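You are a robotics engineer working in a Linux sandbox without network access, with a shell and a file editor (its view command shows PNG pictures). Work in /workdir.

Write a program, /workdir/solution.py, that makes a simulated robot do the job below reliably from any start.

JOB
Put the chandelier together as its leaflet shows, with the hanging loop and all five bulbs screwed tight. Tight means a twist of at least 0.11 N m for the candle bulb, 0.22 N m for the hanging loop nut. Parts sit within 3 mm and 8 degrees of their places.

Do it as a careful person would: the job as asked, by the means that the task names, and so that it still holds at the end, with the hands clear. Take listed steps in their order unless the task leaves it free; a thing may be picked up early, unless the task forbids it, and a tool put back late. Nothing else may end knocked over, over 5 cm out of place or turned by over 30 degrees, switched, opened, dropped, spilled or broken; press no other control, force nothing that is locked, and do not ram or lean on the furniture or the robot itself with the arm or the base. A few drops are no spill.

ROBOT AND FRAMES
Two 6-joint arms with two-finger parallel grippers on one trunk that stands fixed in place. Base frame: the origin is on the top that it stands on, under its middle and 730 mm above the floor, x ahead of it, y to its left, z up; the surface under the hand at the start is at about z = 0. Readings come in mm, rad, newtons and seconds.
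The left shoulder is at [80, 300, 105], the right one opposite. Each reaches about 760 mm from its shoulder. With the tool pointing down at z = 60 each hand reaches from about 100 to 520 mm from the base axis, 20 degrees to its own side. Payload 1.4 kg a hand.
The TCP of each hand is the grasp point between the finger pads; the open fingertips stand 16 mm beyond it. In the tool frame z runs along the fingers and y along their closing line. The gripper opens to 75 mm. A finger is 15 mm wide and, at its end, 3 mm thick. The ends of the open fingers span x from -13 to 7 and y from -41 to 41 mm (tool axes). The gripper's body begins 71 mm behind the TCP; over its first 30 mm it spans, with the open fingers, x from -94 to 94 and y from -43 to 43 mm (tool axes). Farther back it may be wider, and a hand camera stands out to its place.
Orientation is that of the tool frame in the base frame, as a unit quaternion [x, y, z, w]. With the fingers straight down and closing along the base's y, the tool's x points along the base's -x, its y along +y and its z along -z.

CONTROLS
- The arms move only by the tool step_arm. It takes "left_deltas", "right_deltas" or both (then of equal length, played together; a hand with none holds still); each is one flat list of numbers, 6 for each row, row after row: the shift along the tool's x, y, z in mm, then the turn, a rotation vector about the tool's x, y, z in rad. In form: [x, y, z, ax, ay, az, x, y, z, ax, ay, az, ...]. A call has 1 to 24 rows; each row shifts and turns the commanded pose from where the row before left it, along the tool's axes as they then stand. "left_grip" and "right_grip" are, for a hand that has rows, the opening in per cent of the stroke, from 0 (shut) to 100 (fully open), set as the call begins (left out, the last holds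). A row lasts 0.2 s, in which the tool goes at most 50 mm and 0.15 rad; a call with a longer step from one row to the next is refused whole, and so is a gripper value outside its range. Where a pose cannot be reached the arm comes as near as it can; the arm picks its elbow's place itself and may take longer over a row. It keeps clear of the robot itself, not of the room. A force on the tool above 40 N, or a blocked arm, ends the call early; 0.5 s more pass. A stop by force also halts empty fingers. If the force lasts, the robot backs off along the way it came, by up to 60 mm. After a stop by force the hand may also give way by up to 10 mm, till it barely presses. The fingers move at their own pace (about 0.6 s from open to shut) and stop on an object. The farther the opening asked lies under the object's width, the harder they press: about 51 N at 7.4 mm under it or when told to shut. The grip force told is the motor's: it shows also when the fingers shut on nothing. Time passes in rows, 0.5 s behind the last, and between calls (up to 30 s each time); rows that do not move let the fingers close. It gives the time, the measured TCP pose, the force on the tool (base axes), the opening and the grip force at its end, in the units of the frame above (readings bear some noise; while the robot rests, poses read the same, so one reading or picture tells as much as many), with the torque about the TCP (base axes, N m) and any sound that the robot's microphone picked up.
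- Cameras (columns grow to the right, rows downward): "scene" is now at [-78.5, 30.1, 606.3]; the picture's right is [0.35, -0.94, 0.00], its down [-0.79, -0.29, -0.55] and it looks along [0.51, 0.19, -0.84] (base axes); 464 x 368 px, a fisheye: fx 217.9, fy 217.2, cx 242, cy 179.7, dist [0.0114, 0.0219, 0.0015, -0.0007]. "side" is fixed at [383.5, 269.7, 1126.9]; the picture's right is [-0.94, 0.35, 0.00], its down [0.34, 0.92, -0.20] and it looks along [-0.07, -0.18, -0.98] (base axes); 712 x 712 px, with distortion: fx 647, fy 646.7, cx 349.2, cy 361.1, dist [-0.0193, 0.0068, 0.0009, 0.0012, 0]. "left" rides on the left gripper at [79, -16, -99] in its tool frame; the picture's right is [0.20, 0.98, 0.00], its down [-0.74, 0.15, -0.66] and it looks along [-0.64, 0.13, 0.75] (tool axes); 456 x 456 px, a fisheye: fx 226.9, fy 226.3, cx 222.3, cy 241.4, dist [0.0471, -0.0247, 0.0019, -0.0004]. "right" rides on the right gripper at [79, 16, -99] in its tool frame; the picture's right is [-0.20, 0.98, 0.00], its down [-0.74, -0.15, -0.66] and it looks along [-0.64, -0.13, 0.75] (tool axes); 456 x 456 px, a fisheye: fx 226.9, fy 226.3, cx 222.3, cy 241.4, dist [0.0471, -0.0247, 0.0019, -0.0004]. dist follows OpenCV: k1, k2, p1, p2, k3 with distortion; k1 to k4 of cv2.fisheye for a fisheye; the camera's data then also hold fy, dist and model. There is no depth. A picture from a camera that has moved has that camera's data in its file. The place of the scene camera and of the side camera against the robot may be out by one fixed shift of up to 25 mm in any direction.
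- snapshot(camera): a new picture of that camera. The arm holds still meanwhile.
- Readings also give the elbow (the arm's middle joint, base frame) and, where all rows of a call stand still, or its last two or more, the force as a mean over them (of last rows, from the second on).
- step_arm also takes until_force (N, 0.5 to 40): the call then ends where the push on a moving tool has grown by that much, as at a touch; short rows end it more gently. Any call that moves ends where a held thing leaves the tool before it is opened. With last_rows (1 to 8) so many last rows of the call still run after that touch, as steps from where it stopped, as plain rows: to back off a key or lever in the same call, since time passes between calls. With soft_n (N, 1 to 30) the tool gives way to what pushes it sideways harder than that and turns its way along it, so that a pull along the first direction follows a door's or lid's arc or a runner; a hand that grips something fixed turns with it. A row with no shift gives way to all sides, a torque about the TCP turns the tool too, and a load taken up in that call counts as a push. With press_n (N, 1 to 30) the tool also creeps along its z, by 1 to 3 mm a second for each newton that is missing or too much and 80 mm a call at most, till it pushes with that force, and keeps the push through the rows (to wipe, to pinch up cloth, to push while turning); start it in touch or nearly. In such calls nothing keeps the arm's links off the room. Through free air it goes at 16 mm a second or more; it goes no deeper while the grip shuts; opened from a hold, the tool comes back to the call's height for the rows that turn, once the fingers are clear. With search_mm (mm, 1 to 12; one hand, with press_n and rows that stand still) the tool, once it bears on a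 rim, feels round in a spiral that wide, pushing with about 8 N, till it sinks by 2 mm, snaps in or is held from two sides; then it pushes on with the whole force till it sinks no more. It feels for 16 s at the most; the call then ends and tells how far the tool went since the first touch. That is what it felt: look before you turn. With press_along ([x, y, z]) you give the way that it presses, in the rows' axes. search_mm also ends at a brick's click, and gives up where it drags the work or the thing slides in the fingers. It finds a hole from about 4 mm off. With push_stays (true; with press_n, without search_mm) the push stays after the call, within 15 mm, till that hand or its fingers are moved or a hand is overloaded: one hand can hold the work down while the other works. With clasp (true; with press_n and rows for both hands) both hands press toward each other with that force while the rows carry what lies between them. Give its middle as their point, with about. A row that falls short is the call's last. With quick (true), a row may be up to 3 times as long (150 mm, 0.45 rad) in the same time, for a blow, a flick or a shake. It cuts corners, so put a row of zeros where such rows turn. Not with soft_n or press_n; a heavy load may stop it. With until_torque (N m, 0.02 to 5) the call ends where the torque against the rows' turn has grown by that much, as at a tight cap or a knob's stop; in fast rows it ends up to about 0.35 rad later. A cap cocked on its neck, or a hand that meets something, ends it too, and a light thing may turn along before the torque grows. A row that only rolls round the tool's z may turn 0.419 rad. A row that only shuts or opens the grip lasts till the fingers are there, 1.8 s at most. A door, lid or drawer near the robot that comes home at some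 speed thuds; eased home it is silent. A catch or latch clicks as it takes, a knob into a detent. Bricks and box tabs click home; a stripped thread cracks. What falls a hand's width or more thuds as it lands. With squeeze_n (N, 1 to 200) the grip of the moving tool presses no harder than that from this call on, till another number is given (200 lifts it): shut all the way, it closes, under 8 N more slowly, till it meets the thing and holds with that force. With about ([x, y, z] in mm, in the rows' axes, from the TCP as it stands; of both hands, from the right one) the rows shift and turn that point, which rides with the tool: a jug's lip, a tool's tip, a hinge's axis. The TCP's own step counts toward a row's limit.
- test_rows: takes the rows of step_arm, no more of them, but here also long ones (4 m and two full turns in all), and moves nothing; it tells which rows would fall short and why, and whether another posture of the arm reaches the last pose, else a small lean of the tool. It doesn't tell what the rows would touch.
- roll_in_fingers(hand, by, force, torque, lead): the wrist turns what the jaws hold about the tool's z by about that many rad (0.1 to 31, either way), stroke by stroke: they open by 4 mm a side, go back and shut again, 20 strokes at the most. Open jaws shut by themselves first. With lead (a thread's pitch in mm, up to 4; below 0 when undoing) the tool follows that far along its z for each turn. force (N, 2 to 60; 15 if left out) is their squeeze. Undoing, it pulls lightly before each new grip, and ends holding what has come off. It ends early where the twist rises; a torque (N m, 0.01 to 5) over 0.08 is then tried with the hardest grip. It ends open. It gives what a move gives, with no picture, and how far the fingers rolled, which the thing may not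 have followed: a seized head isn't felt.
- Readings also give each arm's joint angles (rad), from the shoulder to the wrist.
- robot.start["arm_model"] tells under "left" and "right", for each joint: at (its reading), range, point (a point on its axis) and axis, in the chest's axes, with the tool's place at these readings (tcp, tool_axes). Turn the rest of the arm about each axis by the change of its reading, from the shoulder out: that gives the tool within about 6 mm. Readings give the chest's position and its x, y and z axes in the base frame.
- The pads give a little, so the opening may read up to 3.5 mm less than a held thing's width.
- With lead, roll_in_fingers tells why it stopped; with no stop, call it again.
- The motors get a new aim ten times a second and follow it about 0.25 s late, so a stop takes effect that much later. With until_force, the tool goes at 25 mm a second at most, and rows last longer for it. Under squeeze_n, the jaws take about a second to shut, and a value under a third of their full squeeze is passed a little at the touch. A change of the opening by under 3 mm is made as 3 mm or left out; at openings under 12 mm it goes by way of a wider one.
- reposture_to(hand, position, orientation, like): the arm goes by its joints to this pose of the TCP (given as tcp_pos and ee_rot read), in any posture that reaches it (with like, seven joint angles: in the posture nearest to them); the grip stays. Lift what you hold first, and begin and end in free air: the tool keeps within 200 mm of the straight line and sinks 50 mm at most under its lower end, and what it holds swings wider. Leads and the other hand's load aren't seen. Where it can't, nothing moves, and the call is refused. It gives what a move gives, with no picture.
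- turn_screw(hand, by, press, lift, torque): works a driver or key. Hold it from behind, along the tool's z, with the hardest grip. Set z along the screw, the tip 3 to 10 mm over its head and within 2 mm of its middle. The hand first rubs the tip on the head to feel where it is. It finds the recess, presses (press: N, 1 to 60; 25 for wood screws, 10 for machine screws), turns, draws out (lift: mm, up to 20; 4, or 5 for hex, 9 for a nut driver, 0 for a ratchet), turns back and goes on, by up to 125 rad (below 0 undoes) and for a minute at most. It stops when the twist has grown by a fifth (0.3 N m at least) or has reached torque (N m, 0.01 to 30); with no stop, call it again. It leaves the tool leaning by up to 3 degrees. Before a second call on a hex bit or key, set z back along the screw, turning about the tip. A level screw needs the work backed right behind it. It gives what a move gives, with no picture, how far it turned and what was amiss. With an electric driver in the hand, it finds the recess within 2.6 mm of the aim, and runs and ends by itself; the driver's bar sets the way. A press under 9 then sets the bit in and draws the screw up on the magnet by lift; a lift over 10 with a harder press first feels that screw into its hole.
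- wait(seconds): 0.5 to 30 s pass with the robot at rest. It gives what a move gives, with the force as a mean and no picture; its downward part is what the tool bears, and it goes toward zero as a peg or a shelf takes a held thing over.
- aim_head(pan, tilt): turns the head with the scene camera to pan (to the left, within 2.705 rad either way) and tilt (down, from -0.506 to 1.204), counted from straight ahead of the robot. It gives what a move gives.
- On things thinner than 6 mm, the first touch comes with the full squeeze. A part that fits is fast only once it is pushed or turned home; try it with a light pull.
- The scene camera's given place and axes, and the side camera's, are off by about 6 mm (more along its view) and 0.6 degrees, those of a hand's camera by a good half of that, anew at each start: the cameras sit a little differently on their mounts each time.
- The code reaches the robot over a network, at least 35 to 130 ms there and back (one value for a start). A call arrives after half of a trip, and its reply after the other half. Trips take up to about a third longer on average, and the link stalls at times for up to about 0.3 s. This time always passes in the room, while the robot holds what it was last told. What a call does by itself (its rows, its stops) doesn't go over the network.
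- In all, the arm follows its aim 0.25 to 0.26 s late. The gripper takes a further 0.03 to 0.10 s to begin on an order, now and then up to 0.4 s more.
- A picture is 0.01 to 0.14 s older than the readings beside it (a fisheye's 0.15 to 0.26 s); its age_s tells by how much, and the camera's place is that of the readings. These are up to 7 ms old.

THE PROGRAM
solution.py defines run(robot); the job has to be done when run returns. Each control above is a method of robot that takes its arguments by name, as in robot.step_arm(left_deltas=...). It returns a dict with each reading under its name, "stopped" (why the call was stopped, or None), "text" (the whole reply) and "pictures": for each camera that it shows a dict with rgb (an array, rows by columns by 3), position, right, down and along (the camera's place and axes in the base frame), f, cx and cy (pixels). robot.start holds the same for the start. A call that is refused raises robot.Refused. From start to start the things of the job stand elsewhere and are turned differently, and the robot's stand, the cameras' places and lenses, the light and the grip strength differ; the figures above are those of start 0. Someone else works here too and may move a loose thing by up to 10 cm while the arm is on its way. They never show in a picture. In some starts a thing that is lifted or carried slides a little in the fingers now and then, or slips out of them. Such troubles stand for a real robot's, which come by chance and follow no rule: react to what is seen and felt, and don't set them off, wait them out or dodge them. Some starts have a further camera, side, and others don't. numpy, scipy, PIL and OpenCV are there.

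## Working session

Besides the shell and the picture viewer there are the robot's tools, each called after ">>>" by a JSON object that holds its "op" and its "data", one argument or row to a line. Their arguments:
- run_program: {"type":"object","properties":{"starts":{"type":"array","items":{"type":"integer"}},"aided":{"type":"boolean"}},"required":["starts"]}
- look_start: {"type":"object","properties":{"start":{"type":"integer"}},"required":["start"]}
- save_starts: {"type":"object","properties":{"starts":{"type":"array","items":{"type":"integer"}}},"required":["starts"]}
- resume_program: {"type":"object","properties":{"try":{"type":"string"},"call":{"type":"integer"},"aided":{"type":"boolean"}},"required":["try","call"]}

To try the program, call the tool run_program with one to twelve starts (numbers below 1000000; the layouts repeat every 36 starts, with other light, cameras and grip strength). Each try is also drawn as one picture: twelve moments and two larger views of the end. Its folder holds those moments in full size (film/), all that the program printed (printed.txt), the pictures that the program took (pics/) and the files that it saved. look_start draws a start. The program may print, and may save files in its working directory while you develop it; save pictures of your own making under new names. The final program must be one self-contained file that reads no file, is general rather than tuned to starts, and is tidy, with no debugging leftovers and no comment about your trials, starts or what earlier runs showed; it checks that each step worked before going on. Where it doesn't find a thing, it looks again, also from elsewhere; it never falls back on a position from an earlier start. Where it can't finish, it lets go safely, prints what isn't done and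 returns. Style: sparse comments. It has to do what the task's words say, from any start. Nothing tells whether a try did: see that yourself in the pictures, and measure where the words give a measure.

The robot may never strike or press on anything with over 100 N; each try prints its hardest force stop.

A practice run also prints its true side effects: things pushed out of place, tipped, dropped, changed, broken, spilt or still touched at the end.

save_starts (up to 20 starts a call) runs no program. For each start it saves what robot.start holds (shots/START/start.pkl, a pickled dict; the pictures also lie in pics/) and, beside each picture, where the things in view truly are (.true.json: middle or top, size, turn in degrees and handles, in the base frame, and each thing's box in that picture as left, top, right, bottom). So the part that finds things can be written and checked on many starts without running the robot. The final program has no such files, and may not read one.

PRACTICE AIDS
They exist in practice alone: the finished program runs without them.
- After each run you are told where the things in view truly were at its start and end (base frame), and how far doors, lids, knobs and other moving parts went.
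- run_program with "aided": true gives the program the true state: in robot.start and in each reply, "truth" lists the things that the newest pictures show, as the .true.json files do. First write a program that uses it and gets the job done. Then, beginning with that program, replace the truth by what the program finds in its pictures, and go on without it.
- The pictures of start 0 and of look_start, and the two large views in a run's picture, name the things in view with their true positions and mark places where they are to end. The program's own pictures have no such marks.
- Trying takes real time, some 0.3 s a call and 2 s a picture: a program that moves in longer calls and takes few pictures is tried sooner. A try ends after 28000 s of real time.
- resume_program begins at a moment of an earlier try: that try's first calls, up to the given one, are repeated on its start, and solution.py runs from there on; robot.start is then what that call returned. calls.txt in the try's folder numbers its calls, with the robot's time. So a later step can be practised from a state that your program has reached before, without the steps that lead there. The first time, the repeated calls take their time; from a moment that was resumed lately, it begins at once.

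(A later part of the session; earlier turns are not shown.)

```bash
cd /workdir; cat src/d_vision.py src/e_model.py
```

```text
# ---------------------------------------------------------------- pictures and edges

LENS_RADIUS = 256
LINEAR = ((np.arange(256) / 255) ** 2.2).astype(np.float32)
RANDOM = np.random.default_rng(0)

# Per finish: mean and spread of warmth, tint and lightness, relative to the wood of the work top.
COLOURS = np.float32([
    [-0.6, -0.11, -2.6, 0.45, 0.09, 0.6], [-1.2, -0.04, -2.6, 0.3, 0.06, 0.55], [-0.85, -0.01, -0.5, 0.25, 0.04, 0.7],
    [0.85, 0.23, -1.1, 0.38, 0.1, 0.8], [-0.57, 0.05, 0.1, 0.15, 0.035, 1.05], [-0.88, 0.02, 1.1, 0.1, 0.025, 0.6],
    [0.4, -0.15, -1.3, 0.22, 0.045, 0.6], [-0.8, 0.42, -0.1, 0.15, 0.07, 0.75], [-0.19, 0.03, 0.5, 0.14, 0.03, 0.75],
    [0, 0, -0.1, 0.15, 0.03, 0.7], [-1.33, 0, -1.7, 0.2, 0.04, 0.6], [-0.95, 0.01, 1.2, 0.22, 0.04, 0.6],
    [-0.3, 0, -2.8, 0.5, 0.15, 0.7]])
COMMON = np.float32([1, 1, 0.3, 1, 1, 1, 1, 1, 1, 8, 1, 0.01])
USUAL_WOOD = np.float32([1.0, 0.01, -2.0])


def hues(linear):
    return np.log(linear + np.float32(0.003)) @ np.float32([[1, -0.6, 0], [0.12, 1, 1], [-1, -0.4, 0]])


def misfit_of(colour, finish, shade=1.0):
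    """Squared distance of colours from a finish, in units of its spread; being too dark counts by shade."""
    gap = (colour - COLOURS[finish, ..., :3]) / COLOURS[finish, ..., 3:]
    return gap[..., 0] ** 2 + gap[..., 1] ** 2 + np.maximum(gap[..., 2], -shade * gap[..., 2]) ** 2


class View:
    """A fisheye picture and the pose of its camera (x right, y down, z ahead)."""

    def __init__(self, picture, pose=None):
        self.rgb = np.ascontiguousarray(picture["rgb"])
        self.focal = np.array([picture["f"], picture.get("fy", picture["f"])])
        self.middle = np.array([picture["cx"], picture["cy"]])
        self.bend = np.r_[1, picture.get("dist", [0] * 4)[:4]][::-1]
        u, _, v = np.linalg.svd(np.stack([picture[k] for k in ("right", "down", "along")], 1))
        self.told = shift(picture["position"])
        self.told[:3, :3] = u @ v
        self.pose = self.told if pose is None else pose
        self.blockers, self.wood = [], USUAL_WOOD

    @property
    def eye(self):
        return self.pose[:3, 3]

    def project(self, points):
        p = (points - self.eye) @ self.pose[:3, :3]
        r = np.hypot(p[..., 0], p[..., 1]) + 1e-9
        theta = np.minimum(np.arctan2(r, p[..., 2]), 1.6)
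        return self.middle + self.focal * p[..., :2] * (theta * np.polyval(self.bend, theta ** 2) / r)[..., None]

    def rays(self, pixels):
        p = (np.asarray(pixels, float) - self.middle) / self.focal
        r = norm(p, axis=-1)
        theta = r
        for _ in range(8):
            theta = r / np.polyval(self.bend, theta ** 2)
        local = np.concatenate([unit(p) * np.sin(theta)[..., None], np.cos(theta)[..., None]], -1)
        return local @ self.pose[:3, :3].T

    def shows(self, pixels, margin=4):
        size = np.array(self.rgb.shape[1::-1])
        return ((pixels > margin) & (pixels < size - 1 - margin)).all(-1) & (
            norm(pixels - self.middle, axis=-1) < LENS_RADIUS - margin)

    def sees(self, points, others=()):
        seen = self.shows(self.project(points))
        for other in (*self.blockers, *others):
            if seen.any():
                seen[seen] = ~other.hides(points[seen], self.eye, -0.5)
        return seen

    def sample(self, pixels):
        """Linear light at these pixels."""
        flat = pixels.reshape(len(pixels), -1, 2).astype(np.float32)
        out = cv2.remap(cv2.LUT(self.rgb, LINEAR), flat, None, cv2.INTER_LINEAR, borderMode=cv2.BORDER_REPLICATE)
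        return out.reshape(pixels.shape[:-1] + (3,))

    def wood_colour(self):
        """The colour of the work top, if enough of it shows."""
        spots = np.mgrid[200:520:18, -300:380:18, 6:7].reshape(3, -1).T.astype(float)
        spots = spots[self.sees(spots) & (norm(spots - self.eye, axis=1) < 600)]
        if len(spots) < 100:
            return None
        colours = hues(self.sample(self.project(spots)))
        return np.median(colours[colours[:, 0] >= np.percentile(colours[:, 0], 20)], 0)

    @cached_property
    def chances(self):
        """For each finish, how likely each pixel is to show it (0 to 255)."""
        colour = hues(cv2.GaussianBlur(cv2.LUT(self.rgb, LINEAR), (0, 0), 0.8)) - self.wood
        odds = np.array([COMMON[f] / COLOURS[f, 3:].prod() * (1 + misfit_of(colour, f) / 10) ** -6.5
                         for f in range(SHADE)])
        return (255 * odds / (odds.sum(0) + 0.1)).astype(np.uint8)

    def chance(self, finishes):
        return self.chances[list(finishes)].sum(0, dtype=np.float32) / 255


def outline_in(view, thing, others=(), spacing=3.0):
    """The visible edges of thing in view, in world axes."""
    eye = view.eye
    step = max(spacing * norm(thing.centre - eye) / view.focal[0], 0.8)
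    p, n, crease, finish = thing.shape.outline(apply(inverse(thing.pose), eye), step)
    p, n = apply(thing.pose, p), n @ thing.pose[:3, :3].T
    keep = np.flatnonzero(view.sees(p, [o for o in others if o is not thing]))
    keep = keep[~thing.hides(p[keep], eye)]
    return p[keep], n[keep], crease[keep], finish[keep]


class Edges:
    """Edge strength across a thing's predicted outline, at offsets of up to reach pixels."""

    def __init__(self, view, thing, reach, others=(), spacing=3.0):
        self.view, self.thing = view, thing
        self.points, self.normals, self.crease, self.finish = outline_in(view, thing, others, spacing)
        self.scale = norm(self.points - view.eye, axis=1) / view.focal[0]
        reach = np.ceil(reach * 2) / 2
        self.offsets = np.arange(-reach, reach + 0.1, 0.5)
        self.count = len(self.points)
        if not self.count:
            self.strength = self.places = np.zeros((0, len(self.offsets)))
            return
        base = view.project(self.points)
        across = view.project(self.points + self.normals * self.scale[:, None]) - base
        lengthwise = unit(across[:, ::-1] * [1, -1])
        steps = np.arange(-reach - 2.5, reach + 2.6, 0.5)
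        pixels = base[:, None] + steps[:, None] * across[:, None]
        light = view.sample(pixels[:, :, None] + np.array([-1, 0, 1])[:, None] * lengthwise[:, None, None]).mean(2)
        size = norm(light[:, 6:-2] - light[:, 2:-6], axis=-1)
        before, at, after = size[:, :-2], size[:, 1:-1], size[:, 2:]
        peak = (at >= before) & (at > after)
        self.places = self.offsets + np.clip(0.25 * (before - after) / (before - 2 * at + after - 1e-9), -0.3, 0.3)
        contrast = at / (0.004 + 0.22 * np.maximum(light[:, 3:-7], light[:, 7:-3]).mean(-1))
        colour = hues(light) - view.wood
        misfit = misfit_of(colour, self.finish[:, None], 0.4)
        shaded = np.isin(self.finish, (BRASS, WALNUT, GREEN, STEEL, GLASS, CREAM))
        misfit[shaded] = np.minimum(misfit[shaded], 3 + misfit_of(colour[shaded], SHADE, 0.4))
        inner, outer = misfit[:, 1:-9], misfit[:, 9:-1]
        likely = 1 / (1 + (inner / 12) ** 2) / (1 + np.clip(inner - outer, 0, 20) / 3)
        likely[self.crease] = 0.4
        self.strength = peak * contrast ** 2 / (1 + contrast ** 2) * likely * view.shows(pixels[:, 5:-5], 2)

    def rates(self, pivot):
        """Pixels of offset for a shift of the thing and a turn of it about pivot."""
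        return np.c_[self.normals, np.cross(self.points - pivot, self.normals)] / self.scale[:, None]

    def score(self, moved, blur):
        """Summed strength for each row of predicted offsets."""
        table = np.pad(self.strength, ((0, 0), (1, 1))).astype(np.float32)
        sharp = table.copy()
        for k in range(1, min(int(5 * blur), len(self.offsets))):
            fade = np.float32(np.exp(-0.5 * (k / 2 / blur) ** 2))
            np.maximum(table[:, k:], fade * sharp[:, :-k], out=table[:, k:])
            np.maximum(table[:, :-k], fade * sharp[:, k:], out=table[:, :-k])
        table[:, [0, -1]] = 0
        k = np.clip((moved - self.offsets[0]) * 2 + 1.5, 0, table.shape[1] - 1).astype(int)
        return table[np.arange(self.count), k].sum(-1)

    def match(self, moved, width):
        """For predicted offsets, the misfit of the likeliest edge and its weight."""
        misfit = self.places - moved[:, None]
        weight = self.strength / (1 + (misfit / width) ** 2) ** 2
        pick = np.arange(self.count), weight.argmax(1)
        return misfit[pick], weight[pick]


class Fit:
    """Fits unknowns with prior covariance cov to edges, from coarse to fine.

    terms_at(x, reach, spacing) gives pairs of Edges and their pixel rates per unknown.
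    """

    def __init__(self, terms_at, cov, reach, trust=1.0):
        self.prior, self.trust = np.linalg.inv(cov), trust
        self.x, self.info = np.zeros(len(cov)), self.prior
        while True:
            self.terms = [t for t in terms_at(self.x, reach, 3.0 if reach < 5 else 4.5) if t[0].count]
            starts = self.guesses(cov, reach) if reach > 3.5 and self.terms else [np.zeros(len(cov))]
            widths = np.geomspace(np.clip(reach / 3, 1.2, 2.5), 1.0, 6)
            _, step, self.info = max((self.descend(s, widths) for s in starts), key=lambda r: r[0])
            self.x = self.x + step
            if reach <= 2.5:
                break
            reach = 2.5 if reach < 8 else 4.0
            cov = np.linalg.inv(self.prior + (self.info - self.prior) / 500)
        self.weights = [edges.match(rates @ step, 1.0)[1] for edges, rates in self.terms]

    def guesses(self, cov, reach):
        steps = RANDOM.standard_normal((int(12 * reach ** 2), len(cov))) @ np.linalg.cholesky(cov).T
        steps[0] = 0
        score = sum(edges.score(steps @ rates.T, max(reach / 5, 1)) for edges, rates in self.terms)
        return [steps[0], *steps[np.argsort(-score)[:4]]]

    def descend(self, step, widths):
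        for width in widths:
            info, pull, total = self.prior.copy(), -self.prior @ self.x, 0
            for edges, rates in self.terms:
                moved = rates @ step
                misfit, weight = edges.match(moved, width)
                weighted = rates.T * weight * self.trust
                info += weighted @ rates
                pull += weighted @ (misfit + moved)
                total += weight.sum()
            step = np.linalg.solve(info, pull)
        return total - 0.5 * (self.x + step) @ self.prior @ (self.x + step), step, info

    def support(self, shape=None, view=None):
        """The share of the visible outline that lies on edges, and its number of points."""
        found = [w[~e.crease] for (e, _), w in zip(self.terms, self.weights)
                 if shape in (None, e.thing.shape) and view in (None, e.view)]
        found = np.concatenate(found + [[]])
        return found.sum() / max(len(found), 1), len(found)


# ---------------------------------------------------------------- what the arms truly do

ZERO, SAG, PLAY, BASE, MOUNT, LOCAL = (slice(6 * i, 6 * i + 6) for i in range(6))
USUAL_ERRORS = np.r_[[0] * 6, 0, 1, 2, 6, 13, 20, -3.5, -1, -0.6, -1.6, -2, -2, 0, 0, 0, 0, -10, 0, [0] * 12] / 1000
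ERROR_SPREAD = np.r_[0.018, 0.015, 0.022, 0.035, 0.04, 0.05, 1e-5, 0.001, 0.003, 0.005, 0.008, 0.02, [0.001] * 6,
                     2.5, 2.5, 2.5, [0.009] * 3, 3, 3, 8, [0.006] * 3, 0.001, 0.001, 0.0012, 0.002, 0.002, 0.002]
MASSES = [(1, 1.3, (0, 0, 132)), (2, 1.0, (122, 0, 30)), (3, 0.45, (0, 0, -44)), (4, 0.35, (0, 0, 0)),
          (5, 0.75, (-9, 0, -76))]


def load(side, q):
    """The torque of gravity on each joint, in N m."""
    poses = link_poses(side, q)
    torque = np.zeros(6)
    for link, mass, centre in MASSES:
        for j in range(link + 1):
            arm = apply(poses[link], centre) - poses[j][:3, 3]
            torque[j] += np.cross(arm, -0.00981 * mass * UP) @ poses[j][:3, AXES[j]]
    return torque


def about(pivot, point):
    """Converts a shift of pivot and a turn about it into those of point."""
    out = np.eye(6)
    out[:3, 3:] = np.cross(point - pivot, np.eye(3))
    return out


class ArmModel:
    """Maps joint readings to true poses, given the arm's errors."""

    def __init__(self, side, mount):
        self.side, self.told_mount = side, mount
        self.errors = USUAL_ERRORS.copy()
        self.q, self.strain, self.opening = np.zeros(6), np.zeros(6), 75.0

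    @property
    def base(self):
        pivot = shift(shoulder(self.side) * [1, 1, 0])
        return pivot @ twist(self.errors[BASE]) @ inverse(pivot)

    @property
    def mount(self):
        return self.told_mount @ twist(self.errors[MOUNT])

    @property
    def posture(self):
        """The true joint angles."""
        return self.q + self.deviation(self.q, self.strain)

    @property
    def tool(self):
        return self.base @ forward(self.side, self.posture)

    def deviation(self, q, strain):
        e = self.errors
        return e[ZERO] + e[SAG] * load(self.side, q) + e[PLAY] * strain + e[LOCAL]

    def joints(self, tool):
        return solve_joints(self.side, inverse(self.base) @ tool, self.errors[ZERO])

    def rates(self, point):
        """How a point that rides on the tool shifts and turns with each error."""
        J = about(forward(self.side, self.q)[:3, 3], point) @ jacobian(self.side, self.q)
        return np.hstack([J, J * load(self.side, self.q), J * self.strain,
                          about(shoulder(self.side) * [1, 1, 0], point), np.zeros((6, 6)), J])

    def body(self, q=None, margin=0.0):
        """The arm as things."""
        poses = self.base @ np.array(link_poses(self.side, self.posture if q is None else q))
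        placed = [(UPPER_ARM, poses[1]), (FOREARM, poses[2] @ turn(1, 1.331)), (WRIST, poses[3] @ shift(22, 0, 0)),
                  (CAMERA, poses[6] @ shift(camera_place(self.side) * [0, 1, 0]))]
        return [Thing(*p, margin=margin) for p in placed] + hand_things(poses[6], self.opening, margin)


class Estimate:
    """A Kalman filter over both arms' errors and the poses of the frame, the board and one part."""
    PLACES = {"left": slice(0, 36), "right": slice(36, 72), "frame": slice(72, 75), "board": slice(75, 78),
              "part": slice(78, 84)}
    SIZE = 84

    def __init__(self, models):
        self.models = models
        self.frame, self.board = Thing(FRAME, EYE, "frame", 1.5), Thing(BOARD, EYE, "board")
        self.landmarks, self.last, self.mounted = [], {}, {}
        self.jig = {Thing(shape, T, *(("peg", 0.0) if k else ("slab", -1.5))): T for k, (shape, T, _) in enumerate(BOARD.members)}
        self.part, self.holder, self.anchor = None, None, EYE
        self.cov = np.diag(np.r_[ERROR_SPREAD, ERROR_SPREAD, [1, 1, 0.01] * 2, np.ones(6)] ** 2)
        self.set(np.r_[USUAL_ERRORS, USUAL_ERRORS, np.zeros(12)])

    def set(self, x=None):
        self.x = self.x if x is None else x
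        for side, model in self.models.items():
            model.errors = self.x[self.PLACES[side]]
        for thing in (self.frame, self.board):
            u, v, yaw = self.x[self.PLACES[thing.kind]]
            thing.pose = shift(u, v, BOARD_TOP) @ turn(2, yaw)
        for base, riders in ((self.frame, self.mounted), (self.board, self.jig)):
            for thing, place in riders.items():
                thing.pose = base.pose @ place
        if self.part:
            self.part.pose = self.carrier() @ moved(self.part, self.anchor, self.x[self.PLACES["part"]])

    def carrier(self):
        if self.holder in self.models:
            return self.models[self.holder].tool
        return self.frame.pose if self.holder else EYE

    def find_mount(self, side, view):
        """Finds from the fingers' silhouettes how a camera sits on its hand."""
        model, k = self.models[side], np.arange(self.SIZE)[self.PLACES[side]][MOUNT]
        hand = hand_things(EYE, model.opening)

        def terms_at(x, reach, spacing):
            view.pose, terms = model.told_mount @ twist(x), []
            for finger in hand[:2]:
                edges = Edges(view, finger, reach, hand, spacing)
                edges.crease |= finger.hides(view.eye + 2.5 * (edges.points + edges.normals - view.eye), view.eye, -0.2)
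                edges.strength[edges.crease] = 0
                terms.append((edges, -edges.rates(view.eye) @ np.kron(np.eye(2), view.pose[:3, :3])))
            return terms

        fit = max((Fit(terms_at, self.cov[np.ix_(k, k)], 30, 0.15) for _ in range(3)), key=Fit.support)
        self.x[k], self.cov[np.ix_(k, k)] = fit.x, np.linalg.inv(fit.info)
        self.set()

    def doubt_arm(self, side, times):
        k = np.arange(self.SIZE)[self.PLACES[side]][LOCAL]
        self.cov[k, k] += (times * ERROR_SPREAD[LOCAL]) ** 2

    def put(self, thing, place, mm):
        self.x[self.PLACES[thing.kind]] = place
        self.set()
        self.doubt(thing, mm)
        if thing not in self.landmarks:
            self.landmarks.append(thing)

    def doubt(self, thing, mm):
        """Allows for a landmark having moved by about so much."""
        k = self.PLACES[thing.kind]
        self.cov[k, k] += np.diag([mm, mm, mm / (150 if thing is self.frame else 400)]) ** 2

    def follow(self, part, holder=None, mm=2.0, rad=0.06):
        """Tracks this part from now on: at rest, in a hand or on the frame."""
        k = self.PLACES["part"]
        self.part, self.holder = part, holder
        self.x[k] = self.cov[k] = self.cov[:, k] = 0
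        self.cov[k, k] = np.eye(6) * 1e-8
        if part:
            self.anchor = inverse(self.carrier()) @ part.pose
            self.doubt_part(mm, rad)

    def doubt_part(self, mm, rad):
        k = self.PLACES["part"]
        self.cov[k, k] += freedom(self.part.kind, inverse(self.carrier()) @ self.part.pose, mm, rad)

    def travel(self, side):
        """The part of an arm's error that depends on its posture fades as it moves."""
        q = self.models[side].q
        keep = np.exp(-norm(q - self.last.get(side, q)) / 0.6 - 0.03)
        self.last[side] = q
        k = np.arange(self.SIZE)[self.PLACES[side]][LOCAL]
        self.x[k] *= keep
        self.cov[k] *= keep
        self.cov[:, k] *= keep
        self.cov[k, k] += (1 - keep ** 2) * ERROR_SPREAD[LOCAL] ** 2
        self.set()

    def pose_view(self, view):
        model = self.models[view.side]
        tool = model.tool
        view.pose = tool @ model.mount
        view.blockers = hand_things(tool, model.opening) + view.other_arm

    def part_rates(self):
        rates = np.zeros((6, self.SIZE))
        rates[:, self.PLACES["part"]] = np.kron(np.eye(2), self.carrier()[:3, :3])
        if self.holder in self.models:
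            rates[:, self.PLACES[self.holder]] = self.models[self.holder].rates(self.part.centre)
        elif self.holder:
            rates[:, self.PLACES["frame"]] = about(self.frame.pose[:3, 3], self.part.centre)[:, [0, 1, 5]]
        return rates

    def terms(self, view, others, reach, spacing):
        self.pose_view(view)
        arm, tracked = self.PLACES[view.side], self.landmarks + [self.part] * bool(self.part)
        others = [t for t in (*tracked, *self.mounted, *others) if t is not self.board]
        camera = np.zeros((6, self.SIZE))
        camera[:, arm] = self.models[view.side].rates(view.eye)
        camera[:, arm][:, MOUNT] = np.kron(np.eye(2), view.pose[:3, :3])
        terms = []
        for thing in tracked:
            edges = Edges(view, thing, reach, others + list(self.jig) * (thing is self.part), spacing)
            rates = -edges.rates(view.eye) @ camera
            if thing is self.part:
                rates += edges.rates(thing.centre) @ self.part_rates()
            else:
                rates[:, self.PLACES[thing.kind]] = edges.rates(thing.pose[:3, 3])[:, [0, 1, 5]]
            terms.append((edges, rates))
        return terms

    def trial(self, view, others=()):
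        """Fits the landmarks and the part to a picture, without taking the result over."""
        start, cov = self.x.copy(), self.cov

        def terms_at(x, reach, spacing):
            self.set(start + x)
            return self.terms(view, others, reach, spacing)

        spreads = [np.percentile(((r @ cov) * r).sum(1), 80) for e, r in terms_at(0, 0.5, 12) if e.count]
        fit = Fit(terms_at, cov, np.clip(2.5 * np.sqrt(max(spreads, default=0)) + 1.5, 2.5, 24), 0.5)
        self.set(start)
        self.pose_view(view)
        return fit

    def accept(self, view, fit):
        self.set(self.x + fit.x)
        cov = np.linalg.inv(fit.info)
        self.cov = (cov + cov.T) / 2
        self.pose_view(view)
```

```bash
cd /workdir; cat src/f_search.py
```

```text
# ---------------------------------------------------------------- finding things

CELL = 3.0
CORNER = np.array([-30.0, -720.0])
CELLS = (288, 480)
LEVELS = np.arange(6.0, 67, BOARD_TOP)


def plan_points(z, stride=1):
    i, j = (np.mgrid[:CELLS[0]:stride, :CELLS[1]:stride] + (stride - 1) / 2) * CELL
    return np.stack([i + CORNER[0], j + CORNER[1], np.full(i.shape, z)], -1)


class Plan:
    """Level slices through the scene, on which the views vote with the colours they see."""

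    def __init__(self, views, levels, others=()):
        self.views, self.levels, self.maps, self.cache = views, levels, [], {}
        middle = plan_points(np.mean(levels), 6)
        self.weights = []
        for view in views:
            near = norm(middle - view.eye, axis=-1)
            seen = near < 750
            seen[seen] = view.sees(middle[seen], others)
            weight = cv2.erode(seen * (view.eye[2] / near * 300 / near) ** 2, np.ones((2, 2)))
            self.weights.append(cv2.resize(weight.astype(np.float32), CELLS[::-1]))
            self.maps.append([view.project(plan_points(z, 4)).astype(np.float32) for z in levels])

    def slices(self, finishes):
        key = tuple(finishes)
        if key not in self.cache:
            total = np.zeros((len(self.levels), *CELLS), np.float32)
            for view, weight, maps in zip(self.views, self.weights, self.maps):
                chance = view.chance(finishes)
                for layer, pixels in zip(total, maps):
                    layer += weight * cv2.remap(chance, cv2.resize(pixels, CELLS[::-1]), None, cv2.INTER_LINEAR)
            self.cache[key] = total / (sum(self.weights) + 0.05)
        return self.cache[key]

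    def vote(self, shape, finishes, attitude, yaws, band=(5, 13)):
        """How well the shape, so posed and turned by the best of yaws, fits at each cell; and that yaw."""
        n = int((shape.radius + norm(apply(attitude, shape.centre)[:2]) + band[1]) / CELL)
        grid = np.mgrid[-n:n + 1, -n:n + 1, :1].transpose(3, 1, 2, 0) * CELL
        d = shape.distance(apply(inverse(attitude), grid + self.levels[:, None, None, None] * UP))
        inside, around = d < 1.5, (d > band[0]) & (d < band[1])
        kernels = (inside / max(inside.sum(), 1) - around / around.sum()).astype(np.float32)
        best, which = np.full(CELLS, -1, np.float32), np.zeros(CELLS, np.float32)
        for yaw in yaws:
            spin = cv2.getRotationMatrix2D((n, n), np.degrees(yaw), 1)
            score = sum(cv2.filter2D(layer, -1, cv2.warpAffine(k, spin, k.shape), borderType=cv2.BORDER_CONSTANT)
                        for layer, k in zip(self.slices(finishes), kernels) if k.any())
            which[score > best] = yaw
            best = np.maximum(best, score)
        return best, which

    def best_place(self, shape, finishes, z, yaws, allowed=True, band=(5, 13)):
        score, yaw = self.vote(shape, finishes, shift(0, 0, z), yaws, band)
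        cell = np.unravel_index((score * allowed).argmax(), CELLS)
        return np.r_[CORNER + np.multiply(cell, CELL), yaw[cell]]


def attitudes(kind, tumbled):
    """The ways a part can rest on a level top, each with the headings worth trying."""
    headings = np.arange(16) * np.pi / 8
    tilts = {"vase": [0, 1.87], "ball": [0, 1.571], "sleeve": [0, 1.571], "bulb": [1.6], "loop": [0, 1.84]}.get(kind, [0])
    if tumbled and kind in ("foot", "vase", "neck", "cup"):
        tilts = tilts + [np.pi]
    out = []
    for tilt in tilts:
        T = turn(1, tilt)
        low = apply(T, SKINS[kind])[:, 2].min()
        count = 16 if np.sin(tilt) > 0.5 and kind not in ("ball", "sleeve") else 1
        count = 8 if (kind, tilt) in (("loop", 0), ("sleeve", 1.571)) else count
        out.append((shift(-apply(T, SHAPES[kind].centre) * [1, 1, 0] - UP * low) @ T, headings[:count]))
    return out


def all_attitudes(part):
    """The part's pose with its axis in all directions."""
    rise = np.linspace(1, 0 if part.kind == "ball" else -1, 40)
    axes = np.stack([np.sqrt(1 - rise ** 2) * f(2.4 * np.arange(40)) for f in (np.cos, np.sin)] + [rise], 1)
    return [along(part.centre, axis) @ turn(2, np.pi / 2) @ shift(-part.shape.centre) for axis in axes]


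def on_board(board, points, margin=0.0):
    return (abs(apply(inverse(board.pose), points)[..., :2]) < BOARD_SIZE + margin).all(-1)


def peaks(score, least, count):
    top = (score >= cv2.dilate(score, np.ones((9, 9)))) & (score > least)
    cells = np.argwhere(top)[np.argsort(-score[top])]
    return [tuple(c) for c in cells[:count]]


def candidates(plan, board, kind, allowed, count, tumbled):
    """Likely poses of parts of one kind: for each spot, one pose per attitude, the best first."""
    high = on_board(board, plan_points(0))
    scores, yaws, poses = [], [], []
    for T, headings in attitudes(kind, tumbled):
        low, up = (plan.vote(SHAPES[kind], FINISHES[kind], shift(0, 0, z) @ T, headings) for z in (0, BOARD_TOP))
        scores.append(np.where(high, up[0], low[0]))
        yaws.append(np.where(high, up[1], low[1]))
        poses.append(T)
    out = []
    for i, j in peaks(np.max(scores, 0) * allowed, 0.1, count):
        found = []
        for score, yaw, T in zip(scores, yaws, poses):
            i0, j0 = max(i - 4, 0), max(j - 4, 0)
            window = score[i0:i + 5, j0:j + 5]
            cell = tuple(np.add(np.unravel_index(window.argmax(), window.shape), (i0, j0)))
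            place = shift(*(CORNER + np.multiply(cell, CELL)), BOARD_TOP * high[cell])
            found.append((float(score[cell]), place @ turn(2, yaw[cell]) @ T))
        out.append(sorted(found, key=lambda f: -f[0]))
    return out


def freedom(kind, pose, mm, rad):
    """Covariance of a part's pose; a turn about its own axis matters only for the loop."""
    across = np.eye(3) - (0 if kind == "loop" else 0.97) * np.outer(pose[:3, 2], pose[:3, 2])
    cov = np.diag(np.r_[np.ones(3) * mm, np.ones(3) * rad]) ** 2
    cov[3:, 3:] = across @ cov[3:, 3:] @ across
    return cov


def moved(thing, pose, x):
    """The pose after a shift and a turn about the thing's centre."""
    middle = shift(thing.shape.centre)
    return nudged(pose @ middle, x) @ inverse(middle)


def fit_thing(thing, views, others, cov, reach):
    start = thing.pose

    def terms_at(x, reach, spacing):
        thing.pose = moved(thing, start, x)
        edges = [Edges(view, thing, reach, others, spacing) for view in views]
        return [(e, e.rates(thing.centre)) for e in edges]

    fit = Fit(terms_at, cov, reach, 0.5)
    thing.pose = moved(thing, start, fit.x)
    return fit


def coloured(thing, views, others=()):
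    """The share of a part that shows its own colour."""
    points, shares = apply(thing.pose, SKINS[thing.kind][::2]), []
    for view in views:
        pixels = view.project(points[view.sees(points, [o for o in others if o is not thing])]).round().astype(int)
        shares += list(view.chances[FINISHES[thing.kind][0], pixels[:, 1], pixels[:, 0]] / 255)
    return np.mean(shares) if shares else 0.0


def nearest_views(views, point, others, count):
    probes = point + np.r_[np.eye(3), -np.eye(3)] * 12
    share = np.array([v.sees(probes, others).mean() / norm(v.eye - point) for v in views])
    return [views[i] for i in np.argsort(-share)[:count] if share[i] > 0]


def find_parts(views, board, wanted, known, tumbled=False):
    """Finds up to the wanted number of each kind, beside the known things."""
    known = [t for t in known if t is not board]
    plan = Plan(views, LEVELS, known)
    allowed = cv2.blur(plan.slices([PLY, PINE])[0], (25, 25)) > 0.25
    parts, doubtful, guesses = [], [], []
    for kind, count in wanted.items():
        spots = candidates(plan, board, kind, allowed, count + (7 if FINISHES[kind] == [BRASS] else 2), tumbled)
        guesses += [(spot[0][0], kind, [T for vote, T in spot if vote > 0.6 * spot[0][0]]) for spot in spots]
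    if "cup" in wanted:
        guesses += [(2, "cup", [board.pose @ shift(x, y, 8)]) for x, y in PEGS[3][1]]

    def is_free(part):
        return sum(t.kind == part.kind for t in parts) < wanted[part.kind] and all(
            norm(t.centre - part.centre) > 20 and t.distance(part.centre) > 4 for t in known + parts)

    for vote, kind, poses in sorted(guesses, key=lambda g: -g[0]):
        part, others = Thing(SHAPES[kind], poses[0], kind), known + parts
        if not is_free(part):
            continue
        near = nearest_views(views, part.centre, others, 4)
        if vote == 2:
            parts += [part] if coloured(part, near, others) > 0.4 else []
            continue
        score, part = best_fit(kind, poses, near, others)
        if score > 0.45 and is_free(part):
            parts.append(part)
        elif score > 0.22:
            doubtful.append((score + vote / 2, part))
    for _, part in sorted(doubtful, key=lambda d: -d[0]):
        if is_free(part):
            parts.append(part)
    return parts


def find_leaflet(views, others):
    front = box((0, -210, 0), (24, 210, 12), PAPER)
    plan = Plan(views, np.array([8.0]), others)
    x, y, yaw = plan.best_place(front, [GLASS, CREAM], 0, np.linspace(-0.6, 0.6, 25), plan_points(0)[..., 0] > 450)
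    leaflet = Thing(LEAFLET, shift(x, y, 0) @ turn(2, yaw), "leaflet")
    cov = np.diag([12, 20, 0.1, 1e-3, 1e-3, 0.04]) ** 2
    fit_thing(leaflet, nearest_views(views, leaflet.centre, others, 3), others, cov, 12)
    return leaflet


def best_fit(kind, poses, views, others):
    """The best score of a part that is fitted from each of these poses, and that part."""
    results, middle = [], shift(SHAPES[kind].centre)
    if kind in ("bulb", "vase"):
        poses = poses + [nudged(T @ middle, np.r_[0, 0, 0, 0, 0, np.pi]) @ inverse(middle) for T in poses if T[2, 2] < 0.5]
    for pose in poses:
        part = Thing(SHAPES[kind], pose, kind)
        wide = np.clip(1500 / min((norm(v.eye - part.centre) for v in views), default=500), 7, 12)
        for mm, rad, reach in ((4, 0.3 if FINISHES[kind] == [BRASS] else 0.2, wide), (1.5, 0.12, 2.5)):
            fit = fit_thing(part, views, others, freedom(kind, part.pose, mm, rad), reach)
        results.append((fit.support()[0] * np.sqrt(coloured(part, views, others)), part))
    return max(results, key=lambda r: r[0])


def bore_contrast(part, view, others):
    """How much darker than its rim a part's bore looks, from 0 to 1."""
    end = UP * (part.axis @ (view.eye - part.centre) > 0) * 2 * part.shape.centre[2]
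    circle = turn(2, np.arange(12) * np.pi / 6)[:, :3, 0]
    points = apply(part.pose, np.r_[2.5 * circle, 7.2 * circle] + end)
    if part.kind == "loop" or not view.sees(points, others).all() or part.hides(points, view.eye).any():
        return 0
    bore, rim = np.log(view.sample(view.project(points)).sum(1) + 0.01).reshape(2, -1)
    return np.clip(np.median(rim) - bore.mean(), 0, 1)


def make_out(part, views, others):
    """Like best_fit, from all the ways in which a part may rest on the table or the others, about where it is."""
    near, middle = [t for t in others if t.distance(part.centre) < 80], shift(part.shape.centre)

    def gap(pose):
        points = apply(pose, SKINS[part.kind])
        return min([points[:, 2].min(), *(t.distance(points).min() for t in near)])

    def tried(pose):
        for _ in range(3):
            pose = shift(0, 0, -np.clip(gap(pose), -5, 5)) @ pose
        score, found = best_fit(part.kind, [pose], views, others)
        score *= 1 + np.mean([bore_contrast(found, view, others) for view in views])
        misfit = gap(found.pose)
        return score / (1 + (max(abs(misfit) - 2, 0) / (4 if misfit < 0 else 10)) ** 2), found

    results = [tried(pose) for pose in [part.pose] + all_attitudes(part)]
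    for scatter in (1, 2, 1, 2, 1):
        results.sort(key=lambda r: -r[0])
        poses = [found.pose @ middle @ flip @ inverse(middle) for _, found in results[:3] for flip in (EYE, FLIP) * 2]
        results += [tried(moved(part, pose, scatter * RANDOM.normal(0, [2] * 3 + [0.1] * 3))) for pose in poses]
    return max(results, key=lambda r: r[0])
```

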